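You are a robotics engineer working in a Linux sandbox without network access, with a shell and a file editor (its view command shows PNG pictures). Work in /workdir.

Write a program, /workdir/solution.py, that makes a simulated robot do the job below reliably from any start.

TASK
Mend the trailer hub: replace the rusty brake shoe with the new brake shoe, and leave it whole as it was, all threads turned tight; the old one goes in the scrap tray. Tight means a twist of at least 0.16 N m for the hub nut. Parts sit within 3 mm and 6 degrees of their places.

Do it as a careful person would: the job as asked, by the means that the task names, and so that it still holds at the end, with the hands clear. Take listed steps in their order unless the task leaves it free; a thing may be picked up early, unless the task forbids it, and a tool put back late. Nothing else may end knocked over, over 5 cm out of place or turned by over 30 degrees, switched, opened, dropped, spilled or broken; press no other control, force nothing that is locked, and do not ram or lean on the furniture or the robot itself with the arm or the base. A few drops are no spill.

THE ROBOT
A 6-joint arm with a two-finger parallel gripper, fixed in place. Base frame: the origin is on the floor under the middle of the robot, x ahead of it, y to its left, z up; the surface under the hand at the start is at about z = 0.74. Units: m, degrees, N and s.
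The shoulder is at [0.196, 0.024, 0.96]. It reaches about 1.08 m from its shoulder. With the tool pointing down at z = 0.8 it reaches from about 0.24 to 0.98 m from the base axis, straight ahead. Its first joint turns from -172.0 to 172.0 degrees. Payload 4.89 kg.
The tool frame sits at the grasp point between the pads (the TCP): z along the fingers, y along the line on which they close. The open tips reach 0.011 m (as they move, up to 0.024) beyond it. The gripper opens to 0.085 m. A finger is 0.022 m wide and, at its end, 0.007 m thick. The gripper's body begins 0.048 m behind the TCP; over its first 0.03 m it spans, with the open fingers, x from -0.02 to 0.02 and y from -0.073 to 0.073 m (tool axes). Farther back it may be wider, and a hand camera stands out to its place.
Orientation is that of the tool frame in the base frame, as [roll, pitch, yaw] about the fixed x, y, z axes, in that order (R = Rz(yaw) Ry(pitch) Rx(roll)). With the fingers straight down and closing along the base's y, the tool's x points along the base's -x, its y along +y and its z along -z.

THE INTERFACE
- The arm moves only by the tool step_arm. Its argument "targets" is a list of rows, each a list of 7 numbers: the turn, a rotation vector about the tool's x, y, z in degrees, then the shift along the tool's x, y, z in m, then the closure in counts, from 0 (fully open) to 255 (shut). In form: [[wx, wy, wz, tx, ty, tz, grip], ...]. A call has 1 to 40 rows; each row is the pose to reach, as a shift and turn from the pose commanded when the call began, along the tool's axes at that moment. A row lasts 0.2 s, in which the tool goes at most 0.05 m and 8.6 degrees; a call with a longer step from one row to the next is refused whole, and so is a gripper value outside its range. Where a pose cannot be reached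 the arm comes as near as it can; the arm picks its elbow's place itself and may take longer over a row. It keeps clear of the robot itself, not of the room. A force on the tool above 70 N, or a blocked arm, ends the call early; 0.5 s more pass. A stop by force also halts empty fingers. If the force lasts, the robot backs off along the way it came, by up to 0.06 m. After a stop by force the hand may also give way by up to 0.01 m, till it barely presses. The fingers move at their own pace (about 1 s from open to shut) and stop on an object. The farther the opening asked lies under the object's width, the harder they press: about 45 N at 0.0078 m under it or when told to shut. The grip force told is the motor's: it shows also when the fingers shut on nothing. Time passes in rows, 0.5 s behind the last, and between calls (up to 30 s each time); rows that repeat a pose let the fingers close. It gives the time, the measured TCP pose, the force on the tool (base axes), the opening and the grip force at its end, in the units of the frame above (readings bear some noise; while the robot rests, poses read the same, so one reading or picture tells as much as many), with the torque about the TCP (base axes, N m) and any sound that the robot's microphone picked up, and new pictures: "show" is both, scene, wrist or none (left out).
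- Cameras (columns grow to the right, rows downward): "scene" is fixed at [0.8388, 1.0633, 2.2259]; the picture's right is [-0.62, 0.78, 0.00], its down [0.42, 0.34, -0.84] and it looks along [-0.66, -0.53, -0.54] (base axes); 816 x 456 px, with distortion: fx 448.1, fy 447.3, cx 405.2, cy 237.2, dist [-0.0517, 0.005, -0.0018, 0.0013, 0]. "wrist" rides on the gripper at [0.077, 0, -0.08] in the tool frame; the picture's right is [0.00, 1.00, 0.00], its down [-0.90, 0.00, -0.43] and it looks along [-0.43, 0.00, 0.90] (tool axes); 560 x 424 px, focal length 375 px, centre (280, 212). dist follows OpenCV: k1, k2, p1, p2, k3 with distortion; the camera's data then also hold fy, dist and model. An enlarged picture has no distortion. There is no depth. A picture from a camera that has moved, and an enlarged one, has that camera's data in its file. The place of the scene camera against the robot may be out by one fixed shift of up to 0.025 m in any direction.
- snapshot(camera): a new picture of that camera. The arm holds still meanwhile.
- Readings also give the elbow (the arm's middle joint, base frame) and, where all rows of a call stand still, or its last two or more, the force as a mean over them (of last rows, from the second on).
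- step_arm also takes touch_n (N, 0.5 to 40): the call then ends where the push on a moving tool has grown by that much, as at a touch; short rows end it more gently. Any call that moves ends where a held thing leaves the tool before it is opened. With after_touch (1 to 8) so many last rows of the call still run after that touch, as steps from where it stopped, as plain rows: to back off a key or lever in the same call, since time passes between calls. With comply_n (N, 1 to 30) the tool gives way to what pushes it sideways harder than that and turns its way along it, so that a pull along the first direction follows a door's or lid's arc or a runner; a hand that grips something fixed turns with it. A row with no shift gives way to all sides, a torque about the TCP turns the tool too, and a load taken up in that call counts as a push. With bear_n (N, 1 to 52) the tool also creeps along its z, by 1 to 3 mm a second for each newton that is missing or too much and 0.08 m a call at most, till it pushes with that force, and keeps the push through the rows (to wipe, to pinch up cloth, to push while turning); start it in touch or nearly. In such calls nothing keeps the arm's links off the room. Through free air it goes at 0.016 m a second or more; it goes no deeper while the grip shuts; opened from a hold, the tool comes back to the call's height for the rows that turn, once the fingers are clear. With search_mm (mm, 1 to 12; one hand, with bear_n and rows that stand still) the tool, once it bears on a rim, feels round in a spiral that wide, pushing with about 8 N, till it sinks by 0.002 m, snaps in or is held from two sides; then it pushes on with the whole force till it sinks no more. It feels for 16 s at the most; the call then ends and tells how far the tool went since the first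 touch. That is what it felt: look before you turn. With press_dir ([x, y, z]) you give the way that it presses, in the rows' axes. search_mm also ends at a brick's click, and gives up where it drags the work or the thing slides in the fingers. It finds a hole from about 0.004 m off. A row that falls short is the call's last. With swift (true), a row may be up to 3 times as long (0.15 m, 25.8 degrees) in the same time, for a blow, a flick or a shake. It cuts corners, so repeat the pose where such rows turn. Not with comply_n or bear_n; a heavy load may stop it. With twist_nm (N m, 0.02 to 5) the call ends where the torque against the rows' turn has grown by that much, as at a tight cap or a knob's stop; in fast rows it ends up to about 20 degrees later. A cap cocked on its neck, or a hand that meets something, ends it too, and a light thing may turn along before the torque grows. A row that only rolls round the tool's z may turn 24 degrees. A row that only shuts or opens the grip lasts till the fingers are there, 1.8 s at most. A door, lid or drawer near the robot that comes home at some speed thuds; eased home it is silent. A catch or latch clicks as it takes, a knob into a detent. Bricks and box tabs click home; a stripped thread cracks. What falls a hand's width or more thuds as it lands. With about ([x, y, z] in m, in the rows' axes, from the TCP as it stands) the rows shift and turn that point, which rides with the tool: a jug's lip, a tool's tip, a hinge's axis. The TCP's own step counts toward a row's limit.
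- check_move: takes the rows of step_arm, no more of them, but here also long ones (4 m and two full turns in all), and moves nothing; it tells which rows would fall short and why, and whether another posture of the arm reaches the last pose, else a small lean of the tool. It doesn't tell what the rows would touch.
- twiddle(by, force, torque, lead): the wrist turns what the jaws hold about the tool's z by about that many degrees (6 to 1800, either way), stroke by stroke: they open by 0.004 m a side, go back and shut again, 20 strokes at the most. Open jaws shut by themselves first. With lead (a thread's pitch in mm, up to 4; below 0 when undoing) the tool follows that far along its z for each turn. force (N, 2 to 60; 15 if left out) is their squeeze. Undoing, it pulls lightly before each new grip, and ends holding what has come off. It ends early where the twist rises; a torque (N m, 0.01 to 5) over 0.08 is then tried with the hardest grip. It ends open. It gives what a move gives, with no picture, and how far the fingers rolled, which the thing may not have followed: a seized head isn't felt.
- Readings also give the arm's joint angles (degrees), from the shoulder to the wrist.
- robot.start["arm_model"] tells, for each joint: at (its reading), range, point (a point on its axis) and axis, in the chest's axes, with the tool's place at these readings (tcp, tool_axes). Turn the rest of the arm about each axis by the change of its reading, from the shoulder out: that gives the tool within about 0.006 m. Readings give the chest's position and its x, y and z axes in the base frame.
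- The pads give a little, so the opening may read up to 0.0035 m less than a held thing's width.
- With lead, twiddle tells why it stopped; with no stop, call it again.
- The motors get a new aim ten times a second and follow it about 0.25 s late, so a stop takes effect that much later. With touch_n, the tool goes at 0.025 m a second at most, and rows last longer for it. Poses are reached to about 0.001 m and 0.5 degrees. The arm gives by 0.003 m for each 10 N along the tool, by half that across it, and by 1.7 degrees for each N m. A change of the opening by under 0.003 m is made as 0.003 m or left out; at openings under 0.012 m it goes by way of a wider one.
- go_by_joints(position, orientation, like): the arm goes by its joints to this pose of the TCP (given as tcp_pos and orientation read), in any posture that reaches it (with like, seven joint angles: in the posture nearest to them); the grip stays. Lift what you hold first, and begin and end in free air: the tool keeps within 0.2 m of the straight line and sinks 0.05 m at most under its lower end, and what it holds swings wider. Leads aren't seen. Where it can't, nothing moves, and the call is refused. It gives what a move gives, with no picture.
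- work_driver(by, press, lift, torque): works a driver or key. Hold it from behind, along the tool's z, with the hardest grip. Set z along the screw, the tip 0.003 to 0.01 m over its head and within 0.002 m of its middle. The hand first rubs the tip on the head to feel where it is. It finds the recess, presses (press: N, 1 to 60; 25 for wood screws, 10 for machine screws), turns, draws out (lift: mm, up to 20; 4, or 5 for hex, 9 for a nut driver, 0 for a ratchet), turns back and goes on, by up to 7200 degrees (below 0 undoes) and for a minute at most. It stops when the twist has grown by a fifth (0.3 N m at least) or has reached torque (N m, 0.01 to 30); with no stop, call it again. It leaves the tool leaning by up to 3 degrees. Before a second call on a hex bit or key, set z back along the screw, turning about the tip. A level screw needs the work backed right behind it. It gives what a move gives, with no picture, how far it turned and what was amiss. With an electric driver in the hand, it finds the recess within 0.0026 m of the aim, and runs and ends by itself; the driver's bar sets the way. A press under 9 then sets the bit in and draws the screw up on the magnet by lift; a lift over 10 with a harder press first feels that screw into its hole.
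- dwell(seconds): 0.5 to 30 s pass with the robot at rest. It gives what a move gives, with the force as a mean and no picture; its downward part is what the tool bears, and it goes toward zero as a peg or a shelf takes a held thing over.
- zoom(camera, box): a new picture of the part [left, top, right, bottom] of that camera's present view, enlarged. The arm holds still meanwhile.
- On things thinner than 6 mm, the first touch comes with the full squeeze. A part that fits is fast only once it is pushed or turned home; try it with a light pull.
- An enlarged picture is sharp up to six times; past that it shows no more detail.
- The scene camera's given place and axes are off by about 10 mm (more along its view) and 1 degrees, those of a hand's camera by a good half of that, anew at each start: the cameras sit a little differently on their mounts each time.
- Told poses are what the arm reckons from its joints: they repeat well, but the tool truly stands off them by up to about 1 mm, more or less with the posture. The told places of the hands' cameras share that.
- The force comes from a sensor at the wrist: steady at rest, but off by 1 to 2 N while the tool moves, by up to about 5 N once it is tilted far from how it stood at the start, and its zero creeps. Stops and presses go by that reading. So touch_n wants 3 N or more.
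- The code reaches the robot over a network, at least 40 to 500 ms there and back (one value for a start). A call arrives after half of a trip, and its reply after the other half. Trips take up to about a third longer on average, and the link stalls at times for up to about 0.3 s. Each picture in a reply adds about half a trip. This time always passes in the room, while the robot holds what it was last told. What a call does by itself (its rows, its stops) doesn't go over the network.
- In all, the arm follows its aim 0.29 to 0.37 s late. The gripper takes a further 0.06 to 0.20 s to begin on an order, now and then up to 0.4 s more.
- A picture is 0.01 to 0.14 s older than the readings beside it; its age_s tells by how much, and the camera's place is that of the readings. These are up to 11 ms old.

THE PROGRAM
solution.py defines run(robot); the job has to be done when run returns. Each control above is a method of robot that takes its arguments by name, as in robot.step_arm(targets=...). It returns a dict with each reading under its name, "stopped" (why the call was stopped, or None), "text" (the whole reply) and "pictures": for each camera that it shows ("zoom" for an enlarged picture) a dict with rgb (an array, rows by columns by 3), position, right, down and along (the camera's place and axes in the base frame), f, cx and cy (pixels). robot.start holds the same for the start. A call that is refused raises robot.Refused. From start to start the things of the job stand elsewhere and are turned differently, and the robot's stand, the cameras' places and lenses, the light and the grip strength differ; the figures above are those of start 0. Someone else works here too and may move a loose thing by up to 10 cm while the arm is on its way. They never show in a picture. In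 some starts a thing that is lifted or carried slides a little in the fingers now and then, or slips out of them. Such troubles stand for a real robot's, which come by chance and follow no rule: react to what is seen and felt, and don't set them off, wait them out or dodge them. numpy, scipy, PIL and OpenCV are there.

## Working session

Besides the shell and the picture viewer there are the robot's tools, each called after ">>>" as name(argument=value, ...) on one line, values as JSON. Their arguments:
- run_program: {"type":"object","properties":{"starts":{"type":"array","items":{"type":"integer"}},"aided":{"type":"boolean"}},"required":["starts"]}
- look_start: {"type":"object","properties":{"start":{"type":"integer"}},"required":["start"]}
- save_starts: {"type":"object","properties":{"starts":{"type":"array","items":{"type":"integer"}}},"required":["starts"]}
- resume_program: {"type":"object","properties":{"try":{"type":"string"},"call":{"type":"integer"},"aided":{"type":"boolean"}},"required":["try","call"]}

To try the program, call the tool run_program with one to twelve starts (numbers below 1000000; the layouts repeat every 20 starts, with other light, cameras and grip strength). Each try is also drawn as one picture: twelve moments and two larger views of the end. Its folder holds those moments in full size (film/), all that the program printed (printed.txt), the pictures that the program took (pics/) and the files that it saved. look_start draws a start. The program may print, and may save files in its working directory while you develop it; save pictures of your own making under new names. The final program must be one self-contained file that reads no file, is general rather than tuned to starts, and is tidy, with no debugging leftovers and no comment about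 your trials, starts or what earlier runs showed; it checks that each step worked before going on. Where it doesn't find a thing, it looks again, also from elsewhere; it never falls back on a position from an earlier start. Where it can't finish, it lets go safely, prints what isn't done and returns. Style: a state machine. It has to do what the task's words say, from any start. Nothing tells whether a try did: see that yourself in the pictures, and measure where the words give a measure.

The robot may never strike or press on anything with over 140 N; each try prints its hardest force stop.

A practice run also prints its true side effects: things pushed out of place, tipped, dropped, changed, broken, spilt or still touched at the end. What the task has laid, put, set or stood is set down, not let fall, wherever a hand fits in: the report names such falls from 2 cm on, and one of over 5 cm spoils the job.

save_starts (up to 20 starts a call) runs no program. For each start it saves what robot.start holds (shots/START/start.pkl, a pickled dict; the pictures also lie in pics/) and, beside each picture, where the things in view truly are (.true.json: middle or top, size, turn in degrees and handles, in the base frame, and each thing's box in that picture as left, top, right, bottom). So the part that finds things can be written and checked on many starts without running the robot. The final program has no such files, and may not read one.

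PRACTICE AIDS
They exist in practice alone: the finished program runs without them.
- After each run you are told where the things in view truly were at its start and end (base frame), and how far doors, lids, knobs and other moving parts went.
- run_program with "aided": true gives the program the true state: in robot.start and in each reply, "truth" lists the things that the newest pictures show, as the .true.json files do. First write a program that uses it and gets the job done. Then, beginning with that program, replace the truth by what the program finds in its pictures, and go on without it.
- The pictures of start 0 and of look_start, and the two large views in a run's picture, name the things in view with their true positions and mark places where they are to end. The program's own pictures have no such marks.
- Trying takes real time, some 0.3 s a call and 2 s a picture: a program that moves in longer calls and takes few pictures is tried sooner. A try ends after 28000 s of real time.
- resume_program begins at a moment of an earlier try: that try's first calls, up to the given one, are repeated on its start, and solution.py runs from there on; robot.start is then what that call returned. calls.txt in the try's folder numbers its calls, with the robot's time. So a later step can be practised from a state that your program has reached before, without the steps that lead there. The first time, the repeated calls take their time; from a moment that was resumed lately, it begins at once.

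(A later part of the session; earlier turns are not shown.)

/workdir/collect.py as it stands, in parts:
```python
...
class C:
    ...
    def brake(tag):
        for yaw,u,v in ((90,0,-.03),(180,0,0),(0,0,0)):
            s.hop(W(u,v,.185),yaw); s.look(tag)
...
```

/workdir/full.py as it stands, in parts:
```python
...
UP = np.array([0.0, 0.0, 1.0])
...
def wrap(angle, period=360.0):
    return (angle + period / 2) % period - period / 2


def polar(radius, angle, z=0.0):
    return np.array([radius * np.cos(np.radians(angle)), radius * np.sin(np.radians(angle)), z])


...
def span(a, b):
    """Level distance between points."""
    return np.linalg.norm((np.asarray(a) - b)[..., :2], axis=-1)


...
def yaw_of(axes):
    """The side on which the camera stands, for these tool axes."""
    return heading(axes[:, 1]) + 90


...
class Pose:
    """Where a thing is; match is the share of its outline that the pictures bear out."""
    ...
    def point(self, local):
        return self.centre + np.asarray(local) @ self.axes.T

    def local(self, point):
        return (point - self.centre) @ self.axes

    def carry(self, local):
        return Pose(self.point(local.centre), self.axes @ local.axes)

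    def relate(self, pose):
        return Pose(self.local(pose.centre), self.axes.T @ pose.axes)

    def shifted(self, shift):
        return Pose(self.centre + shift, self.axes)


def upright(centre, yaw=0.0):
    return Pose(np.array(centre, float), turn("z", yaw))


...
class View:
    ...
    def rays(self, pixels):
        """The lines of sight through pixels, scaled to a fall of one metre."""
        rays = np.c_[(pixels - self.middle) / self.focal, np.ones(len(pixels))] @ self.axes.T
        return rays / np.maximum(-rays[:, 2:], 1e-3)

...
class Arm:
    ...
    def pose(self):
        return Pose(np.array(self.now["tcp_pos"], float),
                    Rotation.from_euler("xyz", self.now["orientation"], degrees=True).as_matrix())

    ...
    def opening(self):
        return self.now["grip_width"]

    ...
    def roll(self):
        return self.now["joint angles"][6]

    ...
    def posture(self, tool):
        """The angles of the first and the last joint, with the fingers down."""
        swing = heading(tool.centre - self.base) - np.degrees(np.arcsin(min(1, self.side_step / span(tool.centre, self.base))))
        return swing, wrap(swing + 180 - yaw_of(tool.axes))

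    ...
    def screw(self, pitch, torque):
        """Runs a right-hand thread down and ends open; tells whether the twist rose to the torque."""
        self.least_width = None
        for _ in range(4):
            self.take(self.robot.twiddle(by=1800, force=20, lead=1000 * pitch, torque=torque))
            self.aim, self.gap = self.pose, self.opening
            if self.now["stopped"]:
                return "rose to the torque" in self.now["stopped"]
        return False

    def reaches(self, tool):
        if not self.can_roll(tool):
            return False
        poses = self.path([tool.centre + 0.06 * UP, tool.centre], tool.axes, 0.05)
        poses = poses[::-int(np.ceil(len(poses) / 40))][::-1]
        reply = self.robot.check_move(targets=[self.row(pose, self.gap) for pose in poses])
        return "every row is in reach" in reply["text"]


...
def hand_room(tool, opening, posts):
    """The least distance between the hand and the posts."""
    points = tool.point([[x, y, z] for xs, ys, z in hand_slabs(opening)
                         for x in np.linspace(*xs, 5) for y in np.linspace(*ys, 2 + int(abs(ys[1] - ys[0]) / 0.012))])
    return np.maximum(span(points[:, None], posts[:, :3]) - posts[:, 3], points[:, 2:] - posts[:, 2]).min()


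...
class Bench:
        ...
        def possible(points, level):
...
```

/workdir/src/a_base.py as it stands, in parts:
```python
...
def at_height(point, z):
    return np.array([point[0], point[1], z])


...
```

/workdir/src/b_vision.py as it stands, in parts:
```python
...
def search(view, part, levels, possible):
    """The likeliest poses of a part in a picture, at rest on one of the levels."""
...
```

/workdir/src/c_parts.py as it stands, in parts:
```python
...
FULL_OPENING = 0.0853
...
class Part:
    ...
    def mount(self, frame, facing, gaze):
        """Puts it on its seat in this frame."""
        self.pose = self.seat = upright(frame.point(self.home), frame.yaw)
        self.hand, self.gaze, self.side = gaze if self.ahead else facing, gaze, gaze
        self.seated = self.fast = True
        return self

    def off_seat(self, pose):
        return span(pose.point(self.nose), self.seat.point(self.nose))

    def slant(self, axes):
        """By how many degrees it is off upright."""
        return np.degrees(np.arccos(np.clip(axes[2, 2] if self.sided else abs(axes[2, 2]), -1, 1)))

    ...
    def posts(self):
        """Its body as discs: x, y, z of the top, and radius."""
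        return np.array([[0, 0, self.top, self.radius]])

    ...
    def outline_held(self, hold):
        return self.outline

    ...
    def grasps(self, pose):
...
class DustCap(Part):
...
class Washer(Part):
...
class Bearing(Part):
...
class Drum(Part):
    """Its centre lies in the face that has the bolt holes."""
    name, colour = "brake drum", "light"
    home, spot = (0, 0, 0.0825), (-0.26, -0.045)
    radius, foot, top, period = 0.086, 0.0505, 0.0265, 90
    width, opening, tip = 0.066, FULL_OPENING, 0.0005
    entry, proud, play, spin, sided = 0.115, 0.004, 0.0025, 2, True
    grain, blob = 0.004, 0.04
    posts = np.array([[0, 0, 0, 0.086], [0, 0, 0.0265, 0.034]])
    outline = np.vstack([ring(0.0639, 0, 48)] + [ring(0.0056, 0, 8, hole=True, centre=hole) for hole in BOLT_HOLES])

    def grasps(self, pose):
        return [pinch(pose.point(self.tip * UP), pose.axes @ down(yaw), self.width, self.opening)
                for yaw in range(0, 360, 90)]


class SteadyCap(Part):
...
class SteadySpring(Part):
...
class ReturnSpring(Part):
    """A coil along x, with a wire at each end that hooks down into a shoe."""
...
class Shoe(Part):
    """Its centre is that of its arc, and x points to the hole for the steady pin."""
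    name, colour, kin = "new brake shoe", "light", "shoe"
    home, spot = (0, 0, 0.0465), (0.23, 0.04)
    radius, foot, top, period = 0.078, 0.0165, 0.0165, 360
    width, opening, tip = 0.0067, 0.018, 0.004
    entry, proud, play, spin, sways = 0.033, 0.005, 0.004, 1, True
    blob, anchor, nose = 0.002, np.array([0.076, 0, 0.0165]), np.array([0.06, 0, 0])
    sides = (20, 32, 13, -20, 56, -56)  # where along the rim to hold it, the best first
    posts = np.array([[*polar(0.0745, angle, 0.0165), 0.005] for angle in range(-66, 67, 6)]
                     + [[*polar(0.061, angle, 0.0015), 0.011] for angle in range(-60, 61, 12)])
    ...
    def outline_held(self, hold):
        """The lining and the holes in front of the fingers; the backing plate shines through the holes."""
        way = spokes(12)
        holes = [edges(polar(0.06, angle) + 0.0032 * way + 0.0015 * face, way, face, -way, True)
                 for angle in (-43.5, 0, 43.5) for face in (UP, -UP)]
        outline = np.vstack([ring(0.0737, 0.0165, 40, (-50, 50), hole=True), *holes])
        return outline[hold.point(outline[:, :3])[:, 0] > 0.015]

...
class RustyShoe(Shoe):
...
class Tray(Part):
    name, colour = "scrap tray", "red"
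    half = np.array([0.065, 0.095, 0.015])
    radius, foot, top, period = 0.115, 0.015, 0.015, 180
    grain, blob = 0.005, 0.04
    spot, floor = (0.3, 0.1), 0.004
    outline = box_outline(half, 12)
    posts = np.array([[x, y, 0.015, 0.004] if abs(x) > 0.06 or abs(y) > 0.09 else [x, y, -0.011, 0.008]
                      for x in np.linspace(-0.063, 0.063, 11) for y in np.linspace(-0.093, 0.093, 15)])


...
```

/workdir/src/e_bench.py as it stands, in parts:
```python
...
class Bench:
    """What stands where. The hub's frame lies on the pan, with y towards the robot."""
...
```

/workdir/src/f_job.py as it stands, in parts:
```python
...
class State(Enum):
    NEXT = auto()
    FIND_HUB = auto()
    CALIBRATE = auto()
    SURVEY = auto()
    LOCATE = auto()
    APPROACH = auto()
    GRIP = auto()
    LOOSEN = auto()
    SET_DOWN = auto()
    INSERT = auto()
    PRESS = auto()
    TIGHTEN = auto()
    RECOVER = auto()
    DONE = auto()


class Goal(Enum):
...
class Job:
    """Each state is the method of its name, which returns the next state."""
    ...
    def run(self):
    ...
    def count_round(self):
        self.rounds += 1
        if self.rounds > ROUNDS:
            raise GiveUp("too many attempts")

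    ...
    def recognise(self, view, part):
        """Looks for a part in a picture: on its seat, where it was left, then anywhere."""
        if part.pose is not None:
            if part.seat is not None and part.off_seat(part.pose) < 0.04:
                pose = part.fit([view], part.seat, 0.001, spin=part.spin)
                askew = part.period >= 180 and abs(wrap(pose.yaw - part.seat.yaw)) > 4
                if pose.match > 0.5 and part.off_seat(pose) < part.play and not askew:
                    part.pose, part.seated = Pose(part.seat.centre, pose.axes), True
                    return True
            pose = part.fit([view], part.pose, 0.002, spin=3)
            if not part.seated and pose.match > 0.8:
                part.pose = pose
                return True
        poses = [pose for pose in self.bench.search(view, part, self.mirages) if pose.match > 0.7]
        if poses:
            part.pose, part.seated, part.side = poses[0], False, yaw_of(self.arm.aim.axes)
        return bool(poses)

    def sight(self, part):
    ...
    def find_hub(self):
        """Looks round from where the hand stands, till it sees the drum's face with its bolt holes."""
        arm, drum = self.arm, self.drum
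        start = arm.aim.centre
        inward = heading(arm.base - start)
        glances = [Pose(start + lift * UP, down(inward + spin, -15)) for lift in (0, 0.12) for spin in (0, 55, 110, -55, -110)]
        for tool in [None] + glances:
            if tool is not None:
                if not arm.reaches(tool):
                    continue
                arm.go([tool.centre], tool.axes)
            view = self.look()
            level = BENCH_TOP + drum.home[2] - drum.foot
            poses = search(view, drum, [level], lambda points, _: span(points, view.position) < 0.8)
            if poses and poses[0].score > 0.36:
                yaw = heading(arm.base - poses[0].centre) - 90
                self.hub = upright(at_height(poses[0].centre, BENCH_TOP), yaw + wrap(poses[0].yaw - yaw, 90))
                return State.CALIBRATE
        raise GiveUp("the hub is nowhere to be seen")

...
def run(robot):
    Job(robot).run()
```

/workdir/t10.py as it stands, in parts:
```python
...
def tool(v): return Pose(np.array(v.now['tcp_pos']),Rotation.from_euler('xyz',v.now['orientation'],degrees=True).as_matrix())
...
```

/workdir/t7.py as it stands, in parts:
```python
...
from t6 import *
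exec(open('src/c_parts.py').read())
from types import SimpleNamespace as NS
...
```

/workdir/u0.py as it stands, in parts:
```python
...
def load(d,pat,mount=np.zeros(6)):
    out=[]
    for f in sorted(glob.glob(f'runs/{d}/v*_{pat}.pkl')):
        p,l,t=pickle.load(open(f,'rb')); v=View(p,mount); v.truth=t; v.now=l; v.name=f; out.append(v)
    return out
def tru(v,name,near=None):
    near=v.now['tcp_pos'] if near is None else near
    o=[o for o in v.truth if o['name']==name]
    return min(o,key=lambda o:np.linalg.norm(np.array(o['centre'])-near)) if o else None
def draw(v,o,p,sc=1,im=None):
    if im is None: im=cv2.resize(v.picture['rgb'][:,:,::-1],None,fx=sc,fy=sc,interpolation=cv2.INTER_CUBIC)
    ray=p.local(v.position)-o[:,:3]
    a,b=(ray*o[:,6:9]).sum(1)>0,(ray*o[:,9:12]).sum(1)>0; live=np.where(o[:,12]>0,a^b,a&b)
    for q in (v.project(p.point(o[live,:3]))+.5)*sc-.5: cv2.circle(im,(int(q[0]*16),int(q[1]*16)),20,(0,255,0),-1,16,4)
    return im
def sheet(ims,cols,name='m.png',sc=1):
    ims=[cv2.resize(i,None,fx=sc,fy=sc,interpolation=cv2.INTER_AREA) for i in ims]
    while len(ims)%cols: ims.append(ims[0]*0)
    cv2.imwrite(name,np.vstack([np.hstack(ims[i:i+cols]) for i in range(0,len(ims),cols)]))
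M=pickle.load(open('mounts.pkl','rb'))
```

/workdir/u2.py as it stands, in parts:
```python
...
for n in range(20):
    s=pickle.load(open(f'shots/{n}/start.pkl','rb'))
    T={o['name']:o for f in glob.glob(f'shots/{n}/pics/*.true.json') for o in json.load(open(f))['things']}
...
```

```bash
                sightings += [(view, hole, view.project(found.centre)) for hole, found in zip(BOLT_HOLES, holes) if found.match > 0.95]
        if len(sightings) < 10:
            raise Trouble("too few bolt holes are in sight")
        mount, face, error = calibrate(sightings, face)
        if error > 0.8:
            raise Trouble("the pictures of the hub do not agree")
        self.mount, self.hub = mount, upright(at_height(face.centre, level), face.yaw)
        things = [part.mount(self.hub, self.facing, self.facing) for part in self.hub_parts]
        self.bench = Bench(self.hub, things + [self.tray, self.new_shoe], drum)
        self.new_shoe.hand = self.facing
        return State.NEXT

    def survey(self):
        """Finds the rusty side of the open brake, and the brake's frame from its two steady caps."""
        caps, rust = [], []
        for half in (0, 180):
            side = self.hub.carry(upright([0, 0, 0], half))
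            view = self.look_from(side.point([0, 0, 0.185 + 0.01 * self.rounds]), side.yaw)
            if view is None:
                raise Trouble("the brake cannot be looked at")
            caps.append(SteadyCap().fit([view], side.carry(upright(SteadyCap.home)), 0.0015))
            rust.append(self.old_shoe.fit([view], side.carry(upright(Shoe.home)), 0.001, spin=1).match)
        if max(rust) < min(rust) + 0.25 or min(cap.match for cap in caps) < 0.6:
            raise Trouble("the brake does not look as it should")
        rusty, sound = caps if rust[0] > rust[1] else caps[::-1]
        yaw = heading(rusty.centre - sound.centre)
        brake = upright(at_height(rusty.centre, self.bench.level) - polar(SteadyCap.home[0], yaw), yaw)
        opposite = upright(brake.centre, yaw + 180)
        shoe_pose = self.new_shoe.pose
        for part in [*self.brake_parts, self.old_shoe, self.new_shoe]:
            part.mount(brake, self.facing, yaw)
        self.new_shoe.pose, self.new_shoe.side, self.new_shoe.seated = shoe_pose, self.facing, False
        self.bench.things += [*self.brake_parts, self.old_shoe, Block().mount(brake, 0, 0)]
        self.bench.things += [kind().mount(opposite, 0, 0) for kind in (Shoe, SteadyCap, SteadySpring, Block)]
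        return State.NEXT

    def locate(self):
        """Finds the part, and sees whether the step is done."""
        part = self.part
        self.count_round()
        self.sight(part)
        if self.goal is Goal.FOUND:
            return State.NEXT
        if self.goal is Goal.PARKED:
            return State.NEXT if not part.seated and self.bench.is_aside(part) else State.APPROACH
        if self.goal is Goal.SCRAPPED:
            return State.NEXT if not part.seated and self.is_scrapped() else State.APPROACH
        if part.seated and (part.fast or not (part.press or isinstance(part, Nut))):
            return State.NEXT
        return State.PRESS if part.seated and part.press and self.presses < 2 else State.APPROACH

    def is_scrapped(self):
        view, tray = self.view, self.tray
        if tray.fit([view], tray.pose, 0.001).match < 0.6:
            self.sight(tray)
        self.view = view
        posts = tray.pose.local(self.part.pose.point(self.part.posts[:, :3]))
        return (abs(posts[:, :2]) < tray.half[:2]).all() and self.part.pose.tilt < 10

    # ---- states that handle a part

    def choose_grasp(self):
        part, posts = self.part, self.bench.posts(self.part)
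        wanted = part.hand if part.seated else part.side

        def cost(grasp):
            room = 1 if part.seated else hand_room(grasp.tool, grasp.opening, posts)
            slant = part.righting(grasp.tool.relate(part.pose))[0][1]
            return grasp.cost + abs(wrap(yaw_of(grasp.tool.axes) - wanted)) / 180 + 800 * max(0, 0.006 - room) + slant / 30

        grasps = part.grasps(part.pose)
        grasps += [grasp.leaned(lean) for grasp in grasps for lean in (-20, 20)]
        for grasp in sorted(grasps, key=cost):
            if self.arm.reaches(grasp.tool):
                return grasp
        raise GiveUp(f"the {part.name} is out of reach")

    def approach(self):
        """Measures a loose part from near by, with the picture in which it was found as a second view."""
        part, far = self.part, self.view
        self.grasp = self.choose_grasp()
        if part.seated:
            return State.GRIP
        self.move(self.bench.over(self.grasp.tool.shifted(0.045 * UP)), FULL_OPENING)
        views = [far, self.look()]
        free = part.fit(views, part.pose, 0.0015, 0.004, 3, 5, rounds=28)
        flat = part.fit(views, self.bench.rest_near(part, free), 0.001, spin=2)
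        pose = flat if flat.score > 0.93 * free.score else free
        if min(part.fit([view], pose, 0.0003, rounds=2).match for view in views) < 0.45:
            self.mirages.append(np.r_[part.pose.point(part.anchor), 0.006])
            part.pose = Pose(at_height(part.pose.centre, self.bench.level + part.foot), part.pose.axes)
            raise Trouble("it is not where it seemed to be")
        part.pose, part.side = pose, yaw_of(self.grasp.tool.axes)
        self.grasp = self.choose_grasp()
        return State.GRIP

    def grip(self):
        part, arm, tool = self.part, self.arm, self.grasp.tool
        self.move(tool.shifted((part.top - part.tip + 0.01) * UP), self.grasp.opening)
        arm.feel(tool.centre)
        if arm.pose.centre[2] > tool.centre[2] + 0.004:
            raise Trouble("the fingers met something on their way")
        tool = Pose(at_height(tool.centre, arm.pose.centre[2]), tool.axes)
        arm.close(self.grasp.width, part.squeeze)
        self.hold = tool.relate(part.pose)
        return State.LOOSEN

    def loosen(self):
        """Draws the part straight off its pin, if it is on one."""
        part, arm = self.part, self.arm
        part.seated = part.fast = False
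        if part.off_seat(part.pose) < 0.006:
            if isinstance(part, Nut):
                self.unscrew()
            elif part.press:
                arm.rise(0.012, pace=0.001)
            height = arm.aim.carry(self.hold).centre[2] - part.seat.centre[2]
            arm.rise(max(part.entry + 0.008 - height, 0.002), pace=0.012)
        else:
            arm.rise(0.015, pace=0.008)
        return State.INSERT if self.goal is Goal.FITTED and self.grasp.fits else State.SET_DOWN

    def unscrew(self):
        """Turns the nut stroke by stroke, till a light pull lifts it."""
        nut, arm = self.part, self.arm
        for _ in range(12):
            back = nut.period * np.floor((arm.roll_limit - 1 - arm.roll) / nut.period)
            if back > 0:
                arm.least_width = None
                arm.spin(-back, gap=nut.opening)
                arm.close(nut.width, nut.squeeze)
            stroke = nut.period * np.floor((arm.roll_limit - 1 + arm.roll) / nut.period)
            arm.spin(stroke, nut.pitch * stroke / 360)
            before = arm.pose.centre[2]
            arm.push(-0.004)
            if arm.pose.centre[2] > before + 0.0025:
                return
            arm.push(0.004)
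        arm.least_width = None
        raise Trouble("it does not come off")

    def tool_for(self, pose):
        """The tool's pose that puts the held part at this one."""
        axes = pose.axes @ self.hold.axes.T
        return Pose(pose.centre - axes @ self.hold.centre, axes)

    def scrap_berths(self):
        tray, shoe = self.tray.pose, self.part
        place = at_height(tray.centre, self.bench.level + Tray.floor + shoe.foot) + polar(0.01, heading(self.arm.base - tray.centre))
        tools = [self.tool_for(upright(place - polar(0.0485, yaw), yaw)) for yaw in (tray.yaw, tray.yaw + 180)]
        return sorted(tools, key=lambda tool: abs(wrap(yaw_of(tool.axes) - self.facing)))

    def set_down(self):
        part, arm = self.part, self.arm
        berths = chain(self.scrap_berths() if self.goal is Goal.SCRAPPED else (), self.bench.berths(part, self.hold, self.grasp.opening))
        tool = next((tool for tool in islice(berths, 150) if arm.reaches(tool)), None)
        if tool is None:
            raise GiveUp(f"there is no room for the {part.name}")
        self.move(tool.shifted(0.025 * UP))
        arm.feel(tool.centre - 0.01 * UP)
        self.let_go(self.bench.rest_near(part, tool.carry(self.hold)), yaw_of(tool.axes))
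        return State.LOCATE

    def let_go(self, pose, side):
        self.part.pose, self.part.side, self.hold = pose, side, None
        self.arm.release(self.grasp.opening, 0.04)

    def seat_tool(self):
        """The tool's pose with the held part on its seat, turned as near to the usual yaw as its shape allows."""
        part = self.part
        spin = wrap(part.hand - yaw_of(self.tool_for(part.seat).axes))
        if part.period:
            spin = part.period * round(spin / part.period)
        tool = self.tool_for(Pose(part.seat.centre, turn("z", spin) @ part.seat.axes))
        if np.hypot(*tool.axes[:2, 2]) > np.sin(np.radians(7)):
            raise Trouble("it hangs askew in the fingers")
        return tool

    def gauge(self):
        """Sees how the part sits in the fingers."""
        part, tool = self.part, self.arm.pose
        expected = tool.carry(self.hold)
        spreads = (0.001, 0.001, 1, 2) if part.sways else (0.001,)
        pose = fit([self.look()], part.colour, part.outline_held(self.hold), expected, *spreads, rounds=24)
        slid = np.linalg.norm(pose.point(part.nose) - expected.point(part.nose))
        if pose.match < 0.35 or slid > (0.005 if part.sways else 0.0015) or abs(self.arm.opening - self.grasp.width) > 0.003:
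            raise Trouble("it has slid in the fingers")
        self.hold = tool.relate(pose if part.sways else expected.shifted(0.6 * (pose.centre - expected.centre)))

    def insert(self):
        """Lowers the part onto its seat; where it catches, follows the side push or feels round."""
        part, arm = self.part, self.arm
        self.move(self.seat_tool().shifted((part.entry + 0.012) * UP))
        self.gauge()
        tool = self.seat_tool()
        self.move(tool.shifted((part.entry + 0.008) * UP))
        free, aside = arm.force, np.zeros(3)

        def height():
            return arm.pose.centre[2] - tool.centre[2]

        for attempt in range(10):
            arm.feel(tool.centre + aside - 0.004 * UP)
            if height() > part.proud:
                arm.push(0.0025)
            on_pin = attempt >= 4 and height() < min(part.entry - 0.006, 0.02)
            if height() <= part.proud or on_pin:
                break
            push = arm.force - free
            if push[2] > 3:
                side = np.hypot(*push[:2])
                aside = aside + 0.0007 * at_height(push, 0) / side if side > 1.2 else polar(0.001 + 0.00015 * attempt, 137 * attempt)
                arm.rise(0.007)
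        else:
            raise Trouble("it does not go onto its seat")
        if isinstance(part, Nut):
            return State.TIGHTEN
        self.let_go(part.seat, part.gaze)
        return State.PRESS if part.press else State.LOCATE

    def press(self):
        """Presses the part home with the fingertips."""
        part, arm = self.part, self.arm
        self.presses += 1
        top = part.seat.centre + (part.top + tip_reach(part.press)) * UP - polar(part.ahead, part.hand)
        self.move(Pose(top + 0.016 * UP, down(part.hand)), part.press)
        if arm.feel(top - 0.003 * UP) and arm.pose.centre[2] < top[2] + 0.009:
            arm.sounds = ""
            for depth in (0.011, 0.007):
                arm.push(depth)
                if "snap" in arm.sounds:
                    break
            part.fast = "snap" in arm.sounds if part.clicks else arm.pose.centre[2] < top[2] + 0.0012
        arm.go([top + 0.025 * UP], pace=0.01)
        return State.LOCATE

    def tighten(self):
        nut, arm = self.part, self.arm
        tool = self.seat_tool()
        nut.fast = arm.screw(nut.pitch, nut.torque) and arm.pose.centre[2] < tool.centre[2] + 0.0045
        self.let_go(nut.seat, nut.gaze)
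        return State.LOCATE

    def recover(self):
        """Gets the hand clear; what it still holds is set down, to be taken anew."""
        part, arm = self.part, self.arm
        if arm.holding:
            arm.rise(0.02, pace=0.01)
            return State.SET_DOWN
        if self.hold is not None:
            fallen = arm.pose.carry(self.hold)
            part.pose = Pose(at_height(fallen.centre, self.bench.level + part.foot), fallen.axes)
            part.side, self.hold = yaw_of(arm.aim.axes), None
        arm.release(max(arm.opening, self.grasp.opening if self.grasp else 0), 0.04)
        return self.first_state()

    def withdraw(self):
        """Sets down what the hand still holds, and lifts the hand clear."""
        arm = self.arm
        for move in (lambda: arm.holding and arm.feel(at_height(arm.aim.centre, self.bench.level)),
                     lambda: arm.release(min(arm.opening + 0.012, FULL_OPENING), 0.1)):
            try:
                move()
            except (Trouble, self.robot.Refused) as trouble:
                print(f"While withdrawing: {trouble}")


def run(robot):
    Job(robot).run()
EOF
python - <<'EOF'
p='/workdir/src/a_base.py'; s=open(p).read()
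s=s.replace("from itertools import product","from itertools import chain, islice, product")
s=s.replace('''class Dropped(Trouble):
    """The held part has left the fingers."""


''','')
open(p,'w').write(s)
EOF
cat src/*.py > full.py && python -c "import full" && wc full.py && sed -i 's/\[a-d\]/[a-f]/' u0.py
```

```text
 1407  7834 66681 full.py
```

```bash
cd /workdir && python - <<'EOF'
p='src/f_job.py'; s=open(p).read()
def rep(a,b):
    global s
    assert s.count(a)==1,a
    s=s.replace(a,b)
rep('''        self.new_shoe.hand = self.facing
''','')
rep('''        part = self.part
        self.count_round()
        self.sight(part)
        if self.goal is Goal.FOUND:''','''        self.count_round()
        self.sight(self.part)
        return self.verdict()

    def verdict(self):
        part = self.part
        if self.goal is Goal.FOUND:''')
rep('''        part.pose, part.side = pose, yaw_of(self.grasp.tool.axes)
''','''        part.pose, part.side = pose, yaw_of(self.grasp.tool.axes)
        if part.sits(pose) and abs(pose.centre[2] - part.seat.centre[2]) < 0.002 and pose.tilt < 4:
            part.seated = True
            return self.verdict()
''')
rep('''                askew = part.period >= 180 and abs(wrap(pose.yaw - part.seat.yaw)) > 4
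                if pose.match > 0.5 and part.off_seat(pose) < part.play and not askew:''','''                if pose.match > 0.5 and part.sits(pose):''')
rep('''            if not part.seated and pose.match > 0.8:''','''            if not part.seated and pose.match > 0.65 and span(pose.centre, part.pose.centre) < 0.005:''')
open(p,'w').write(s)
p='src/c_parts.py'; s=open(p).read()
rep('''    def slant(self, axes):''','''    def sits(self, pose):
        """Whether a pose lies over its seat."""
        return self.off_seat(pose) < self.play and (self.period < 180 or abs(wrap(pose.yaw - self.seat.yaw, self.period)) < 4)

    def slant(self, axes):''')
open(p,'w').write(s)
EOF
cat > mock.py <<'EOF'
import sys,pickle,glob,time
G={}; exec(compile(''.join(open(f).read() for f in sorted(glob.glob('src/*.py'))),'full.py','exec'),G); globals().update(G)
open('full.py','w').write(''.join(open(f).read() for f in sorted(glob.glob('src/*.py'))))
class R:
    class Refused(Exception): pass
    def __init__(s,n):
        s.start=pickle.load(open(f'shots/{n}/start.pkl','rb')); s.P=Pose(np.array(s.start['tcp_pos']),Rotation.from_euler('xyz',s.start['orientation'],degrees=True).as_matrix())
        s.t=0; s.calls=0; s.w=FULL_OPENING; s.j6=s.start['joint angles'][6]; s.j1=s.start['joint angles'][0]; s.turned=0; s.pics=0; s.room=1
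    def rep(s,stopped=None,text=''):
        return {'stopped':stopped,'text':text,'tcp_pos':s.P.centre,'orientation':Rotation.from_matrix(s.P.axes).as_euler('xyz',degrees=True),'force':[0,0,0],'grip_width':s.w,'joint angles':[s.j1,0,0,0,0,0,s.j6]}
    def step_arm(s,targets,touch_n=None):
        s.calls+=1; P0=s.P; prev=P0; st=sys._getframe(3).f_code.co_name if sys._getframe(2).f_code.co_name!='x' else ''
        assert 1<=len(targets)<=40
        for r in targets:
            P=P0.carry(Pose(np.array(r[3:6]),Rotation.from_rotvec(r[:3],degrees=True).as_matrix())); d=prev.relate(P); rv=Rotation.from_matrix(d.axes).as_rotvec(degrees=True)
            assert np.linalg.norm(d.centre)<=.05 and (np.linalg.norm(rv)<=8.6 or np.linalg.norm(rv[:2])<.01 and abs(rv[2])<=24),(d,rv)
            j1=J.arm.posture(P)[0]; s.j6+=wrap(j1-s.j1)-wrap(yaw_of(P.axes)-yaw_of(prev.axes)); s.j1=j1; assert abs(s.j6)<175.5,s.j6
            w=FULL_OPENING*(1-r[6]/255)
            if J.grasp and s.state in('GRIP','LOOSEN','INSERT','SET_DOWN'): w=max(w,J.grasp.width)
            s.t+=.2+abs(w-s.w)*10; s.w=w; prev=P
            if J.bench and not touch_n and s.state not in('PRESS','LOOSEN'):
                room=hand_room(P,w,J.bench.posts(J.part))
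                if room<s.room: s.room=room
        s.t+=.8; s.P=prev
        if touch_n and s.state!='GRIP':
            s.P=prev.shifted({'CALIBRATE':.02,'SET_DOWN':.01,'INSERT':.004,'PRESS':.003}[s.state]*UP); return s.rep('changed by as much as was asked')
        if s.state=='PRESS': return s.rep(None,'heard: snap')
        return s.rep()
    def check_move(s,targets):
        s.calls+=1; s.t+=.3; P=s.P.point(targets[-1][3:6]); return {'text':'every row is in reach' if span(P,J.arm.base)<.9 else 'no'}
    def twiddle(s,**k): s.t+=60; s.w=.045; return s.rep('rose to the torque')
    def snapshot(s,camera):
        s.pics+=1; s.t+=.5; p=dict(s.start['pictures']['wrist']); p['position']=s.P.point([.077,0,-.08]); A=s.P.axes
        p['right'],p['down'],p['along']=A@[0,1,0],A@[-.9,0,-.43],A@[-.43,0,.9]; return {'pictures':{'wrist':p}}
HUB=upright([.665,-.283,.745],45)
def fit_(views,colour,outline,pose,*a,**k):
    ok=not(colour=='rust' and r.state=='SURVEY' and abs(wrap(pose.yaw-45))<90); return Pose(pose.centre,pose.axes,1.*ok,1.*ok)
def search_(view,part,levels,possible):
    possible(view.position+view.rays(np.array([[100.,100],[200,200]]))*.2,levels[0])
    p={'brake drum':HUB.carry(upright([0,0,.0825])),'scrap tray':HUB.carry(upright([.335,.075,.015])),'new brake shoe':HUB.carry(upright(np.array([.19,.06,.0165])-polar(.0485,SY),SY))}[part.name]; p.match=p.score=1; return [p]
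SY=float(sys.argv[1]) if len(sys.argv)>1 else 200
G['fit']=fit_; G['search']=search_; G['calibrate']=lambda s,g:(np.zeros(6),g,.2)
r=R(1); J=Job(r)
for st in State:
    n=st.name.lower()
    if hasattr(Job,n):
        def w(f,st):
            def g(self):
                r.state=st.name; r.room=1; t=time.time(); x=f(self)
                if st.name in('SET_DOWN','INSERT','GRIP') or r.room<.006 or time.time()-t>.5: print(f'{r.t:5.0f} {st.name:9} {self.part and self.part.name}',HUB.local(r.P.centre).round(3),'yaw %.0f room %.3f cpu %.1f'%(wrap(yaw_of(r.P.axes)-45),r.room,time.time()-t))
                return x
            return g
        setattr(Job,n,w(getattr(Job,n),st))
J.run(); print(r.t,r.calls,r.pics)
EOF
python mock.py
```

```text
   48 GRIP      dust cap [0.    0.    0.148] yaw 90 room 0.006 cpu 0.0
   61 SET_DOWN  dust cap [-0.245  0.115  0.087] yaw 90 room 0.036 cpu 0.1
   73 GRIP      hub nut [0.   0.   0.15] yaw 90 room 0.003 cpu 0.0
   94 SET_DOWN  hub nut [-0.033  0.142  0.066] yaw 90 room 0.015 cpu 0.2
  105 GRIP      thrust washer [0.    0.    0.141] yaw 90 room 0.001 cpu 0.0
  115 SET_DOWN  thrust washer [0.033 0.142 0.063] yaw 90 room 0.016 cpu 0.1
  126 GRIP      small bearing [0.    0.    0.131] yaw 90 room 0.001 cpu 0.0
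  138 SET_DOWN  small bearing [-0.16   0.138  0.068] yaw 90 room 0.011 cpu 0.1
  151 GRIP      brake drum [0.  0.  0.1] yaw 90 room 0.005 cpu 0.0
  162 SET_DOWN  brake drum [-0.26  -0.045  0.108] yaw 90 room 0.073 cpu 0.1
  183 GRIP      steady cap [-0.057  0.     0.087] yaw -180 room 0.000 cpu 0.0
  195 SET_DOWN  steady cap [-0.144  0.06   0.065] yaw -180 room 0.023 cpu 0.1
  207 GRIP      steady spring [-0.057  0.     0.075] yaw -180 room 0.000 cpu 0.1
  215 SET_DOWN  steady spring [-0.13   0.015  0.067] yaw -180 room 0.010 cpu 0.1
  229 GRIP      return spring [-0.     0.041  0.073] yaw 90 room 0.003 cpu 0.1
  239 SET_DOWN  return spring [0.077 0.077 0.077] yaw 45 room 0.005 cpu 0.1
  255 GRIP      return spring [ 0.    -0.041  0.073] yaw 90 room -0.004 cpu 0.1
  264 SET_DOWN  return spring [-0.077  0.077  0.077] yaw 135 room 0.005 cpu 0.2
  279 GRIP      rusty brake shoe [-0.07   0.025  0.074] yaw 70 room -0.011 cpu 0.1
  290 SET_DOWN  rusty brake shoe [0.307 0.107 0.088] yaw 70 room 0.012 cpu 0.2
  300 APPROACH  new brake shoe [0.179 0.029 0.089] yaw 130 room 0.049 cpu 0.6
  305 GRIP      new brake shoe [0.179 0.029 0.044] yaw 130 room 0.031 cpu 0.0
  317 INSERT    new brake shoe [-0.07  -0.025  0.114] yaw 110 room -0.011 cpu 0.2
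  332 GRIP      return spring [-0.077  0.077  0.037] yaw 135 room 0.003 cpu 0.0
  342 INSERT    return spring [ 0.    -0.041  0.113] yaw 90 room -0.004 cpu 0.2
  360 GRIP      return spring [0.077 0.077 0.037] yaw 45 room 0.003 cpu 0.0
  370 INSERT    return spring [-0.     0.041  0.113] yaw 90 room 0.005 cpu 0.2
  380 APPROACH  steady spring [-0.13   0.015  0.072] yaw -180 room 0.032 cpu 1.2
  385 GRIP      steady spring [-0.13   0.015  0.027] yaw -180 room 0.010 cpu 0.0
  395 INSERT    steady spring [-0.057  0.     0.115] yaw -180 room 0.000 cpu 0.1
  403 APPROACH  steady cap [-0.144  0.06   0.07 ] yaw -180 room 0.032 cpu 1.1
  408 GRIP      steady cap [-0.144  0.06   0.025] yaw -180 room 0.023 cpu 0.0
  417 INSERT    steady cap [-0.057  0.     0.127] yaw -180 room 0.001 cpu 0.1
  445 GRIP      brake drum [-0.26  -0.045  0.068] yaw 90 room 0.081 cpu 0.0
  460 INSERT    brake drum [0.   0.   0.14] yaw 90 room 0.005 cpu 0.2
  468 APPROACH  small bearing [-0.16   0.138  0.073] yaw 90 room 0.015 cpu 1.2
  473 GRIP      small bearing [-0.16   0.138  0.028] yaw 90 room 0.011 cpu 0.0
  484 INSERT    small bearing [0.    0.    0.171] yaw 90 room 0.003 cpu 0.1
  500 APPROACH  thrust washer [0.033 0.142 0.068] yaw 90 room 0.036 cpu 1.2
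  504 GRIP      thrust washer [0.033 0.142 0.023] yaw 90 room 0.016 cpu 0.0
  515 INSERT    thrust washer [0.    0.    0.181] yaw 90 room 0.003 cpu 0.1
  528 GRIP      hub nut [-0.033  0.142  0.026] yaw 90 room 0.024 cpu 0.0
  537 INSERT    hub nut [0.   0.   0.15] yaw 90 room 0.011 cpu 0.1
  598 TIGHTEN   hub nut [0.   0.   0.19] yaw 90 room 0.005 cpu 0.0
  607 APPROACH  dust cap [-0.245  0.115  0.092] yaw 90 room 0.095 cpu 1.2
  612 GRIP      dust cap [-0.245  0.115  0.047] yaw 90 room 0.083 cpu 0.0
  624 INSERT    dust cap [0.    0.    0.188] yaw 90 room 0.014 cpu 0.2
The hub has its new shoe and is whole again; the rusty shoe is in the scrap tray.
636.1244313725457 328 74
```

```bash
cd /workdir && cat > u3.py <<'EOF'
from u0 import *
ims=[]
for d in M:
    m,c,y=M[d]; hub=upright(at_height(c,.745),y+180); brake=upright(hub.centre,hub.yaw+180); F=hub.yaw+90
    drum=Drum().mount(hub,F,F); tray=Tray(); shoe=Shoe(); B=Bench(hub,[drum,tray,shoe],drum)
    v=load(d,'survey',m)[0]
    for p in (tray,shoe):
        t=time.time(); R=B.search(v,p,[]); print(d,p.name,'%.1fs'%(time.time()-t),[(hub.local(r.point(p.posts[:,:3].mean(0))).round(3),round(wrap(r.yaw-hub.yaw)),round(r.match,2),round(r.score,2)) for r in R[:5:4]]); p.pose=R[0]; ims.append(draw(v,p.outline,R[0]))
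    v=load(d,'scrapped',m)[0]; old=RustyShoe().mount(brake,F,brake.yaw); old.seated=False; drum.seated=False; drum.pose=hub.carry(upright([-.22,-.045,.05]))
    R=B.search(v,old,[]); print('  rusty',[(hub.local(r.point(old.posts[:,:3].mean(0))).round(3),round(r.match,2),round(r.score,2)) for r in R[:5:4]],'tray',tray.fit([v],tray.pose,.001).match); ims.append(draw(v,old.outline,R[0]))
    v=load(d,'held shoe',m)[0]; tool=Pose(np.array(v.now['tcp_pos']),Rotation.from_euler('xyz',v.now['orientation'],degrees=True).as_matrix())
    shoe.mount(brake,F,brake.yaw); g=min(shoe.grasps(shoe.seat),key=lambda g:abs(wrap(yaw_of(g.tool.axes)-yaw_of(tool.axes)))+g.cost); hold=g.tool.relate(shoe.seat); e=tool.carry(hold)
    o=shoe.outline_held(hold); p=fit([v],'light',o,e,.001,.001,1,2,rounds=24); print('  held shoe',((p.point(shoe.nose)-e.point(shoe.nose))*1000).round(1),round(p.tilt,1),round(wrap(p.yaw-e.yaw),1),p.match,tru(v,'brake shoe')['tilt']); ims.append(draw(v,o,p))
    def chk(part,pat,k=-1,fr=hub):
        part.mount(fr,F,F); v=load(d,pat,m)[k]; p=part.fit([v],part.seat,.001,spin=part.spin); return f'{part.name}@{pat}: {p.match:.2f} {part.off_seat(p)*1000:.1f}'
    print('  POS',[chk(DustCap(),'done dust cap'),chk(Nut(),'done hub nut'),chk(Washer(),'done thrust washer'),chk(Bearing(),'done small bearing'),chk(Drum(),'done brake drum'),chk(SteadyCap(),'done steady cap',fr=brake),chk(SteadySpring(),'done steady spring',fr=brake),chk(ReturnSpring(1),'springs',1,brake),chk(ReturnSpring(-1),'springs',1,brake),chk(Shoe(),'newshoe',1,brake),chk(RustyShoe(),'bare',1,brake)])
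    print('  NEG',[chk(DustCap(),'done hub nut'),chk(Nut(),'done thrust washer'),chk(Washer(),'done small bearing'),chk(Bearing(),'done brake drum'),chk(Drum(),'springs',0),chk(SteadyCap(),'done steady spring',fr=brake),chk(SteadySpring(),'springs',1,brake),chk(ReturnSpring(1),'newshoe',1,brake),chk(ReturnSpring(-1),'bare',1,brake),chk(RustyShoe(),'newshoe',1,brake)])
sheet(ims,4,sc=.85)
EOF
python u3.py | sed 's/np.float..//g; s/array//g'
```

```text
029_start1 scrap tray 0.8s [(([0.336, 0.075, 0.011]), 0, (0.98), (0.55)), (([0.317, 0.075, 0.01 ]), 0, (0.5), (0.29))]
029_start1 new brake shoe 0.7s [(([0.178, 0.095, 0.033]), -146, (1.0), (0.65)), (([ 0.1  , -0.193,  0.039]), 99, (0.52), (0.26))]
  rusty [(([0.315, 0.084, 0.034]), (0.91), (0.44)), (([0.314, 0.082, 0.029]), (0.86), (0.4))] tray 0.75
  held shoe [ 0.2  0.6 -2. ] 4.2 -0.3 1.0 3
  POS ['dust cap@done dust cap: 0.83 0.7', 'hub nut@done hub nut: 1.00 0.5', 'thrust washer@done thrust washer: 0.77 0.8', 'small bearing@done small bearing: 0.78 0.3', 'brake drum@done brake drum: 1.00 1.2', 'steady cap@done steady cap: 1.00 0.4', 'steady spring@done steady spring: 0.90 1.9', 'return spring@springs: 0.88 1.2', 'return spring@springs: 0.98 1.0', 'new brake shoe@newshoe: 0.85 1.7', 'rusty brake shoe@bare: 1.00 0.7']
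  NEG ['dust cap@done hub nut: 0.36 7.7', 'hub nut@done thrust washer: 0.42 1.0', 'thrust washer@done small bearing: 0.20 4.8', 'small bearing@done brake drum: 0.00 3.7', 'brake drum@springs: 0.33 6.3', 'steady cap@done steady spring: 0.00 2.8', 'steady spring@springs: 0.07 3.1', 'return spring@newshoe: 0.00 2.4', 'return spring@bare: 0.05 2.2', 'rusty brake shoe@newshoe: 0.00 1.0']
029_start14 scrap tray 0.9s [(([0.336, 0.074, 0.01 ]), 0, (0.92), (0.46)), (([0.314, 0.075, 0.011]), 0, (0.54), (0.27))]
029_start14 new brake shoe 0.7s [(([0.189, 0.015, 0.036]), 180, (1.0), (0.62)), (([ 0.38 , -0.137,  0.026]), 166, (0.62), (0.36))]
  rusty [(([0.316, 0.081, 0.033]), (0.88), (0.41)), (([0.332, 0.037, 0.024]), (0.3), (0.14))] tray 0.6458333333333334
  held shoe [ 0.2 -0.   1.5] 2.1 1.2 1.0 0
  POS ['dust cap@done dust cap: 0.81 1.1', 'hub nut@done hub nut: 1.00 0.7', 'thrust washer@done thrust washer: 0.57 0.9', 'small bearing@done small bearing: 0.77 1.0', 'brake drum@done brake drum: 1.00 1.1', 'steady cap@done steady cap: 1.00 0.1', 'steady spring@done steady spring: 0.90 1.9', 'return spring@springs: 0.94 2.4', 'return spring@springs: 0.91 2.8', 'new brake shoe@newshoe: 0.83 1.3', 'rusty brake shoe@bare: 1.00 0.4']
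  NEG ['dust cap@done hub nut: 0.32 6.9', 'hub nut@done thrust washer: 0.32 1.7', 'thrust washer@done small bearing: 0.04 0.8', 'small bearing@done brake drum: 0.00 1.8', 'brake drum@springs: 0.31 11.3', 'steady cap@done steady spring: 0.00 0.8', 'steady spring@springs: 0.00 3.2', 'return spring@newshoe: 0.00 6.6', 'return spring@bare: 0.06 1.4', 'rusty brake shoe@newshoe: 0.00 1.8']
```

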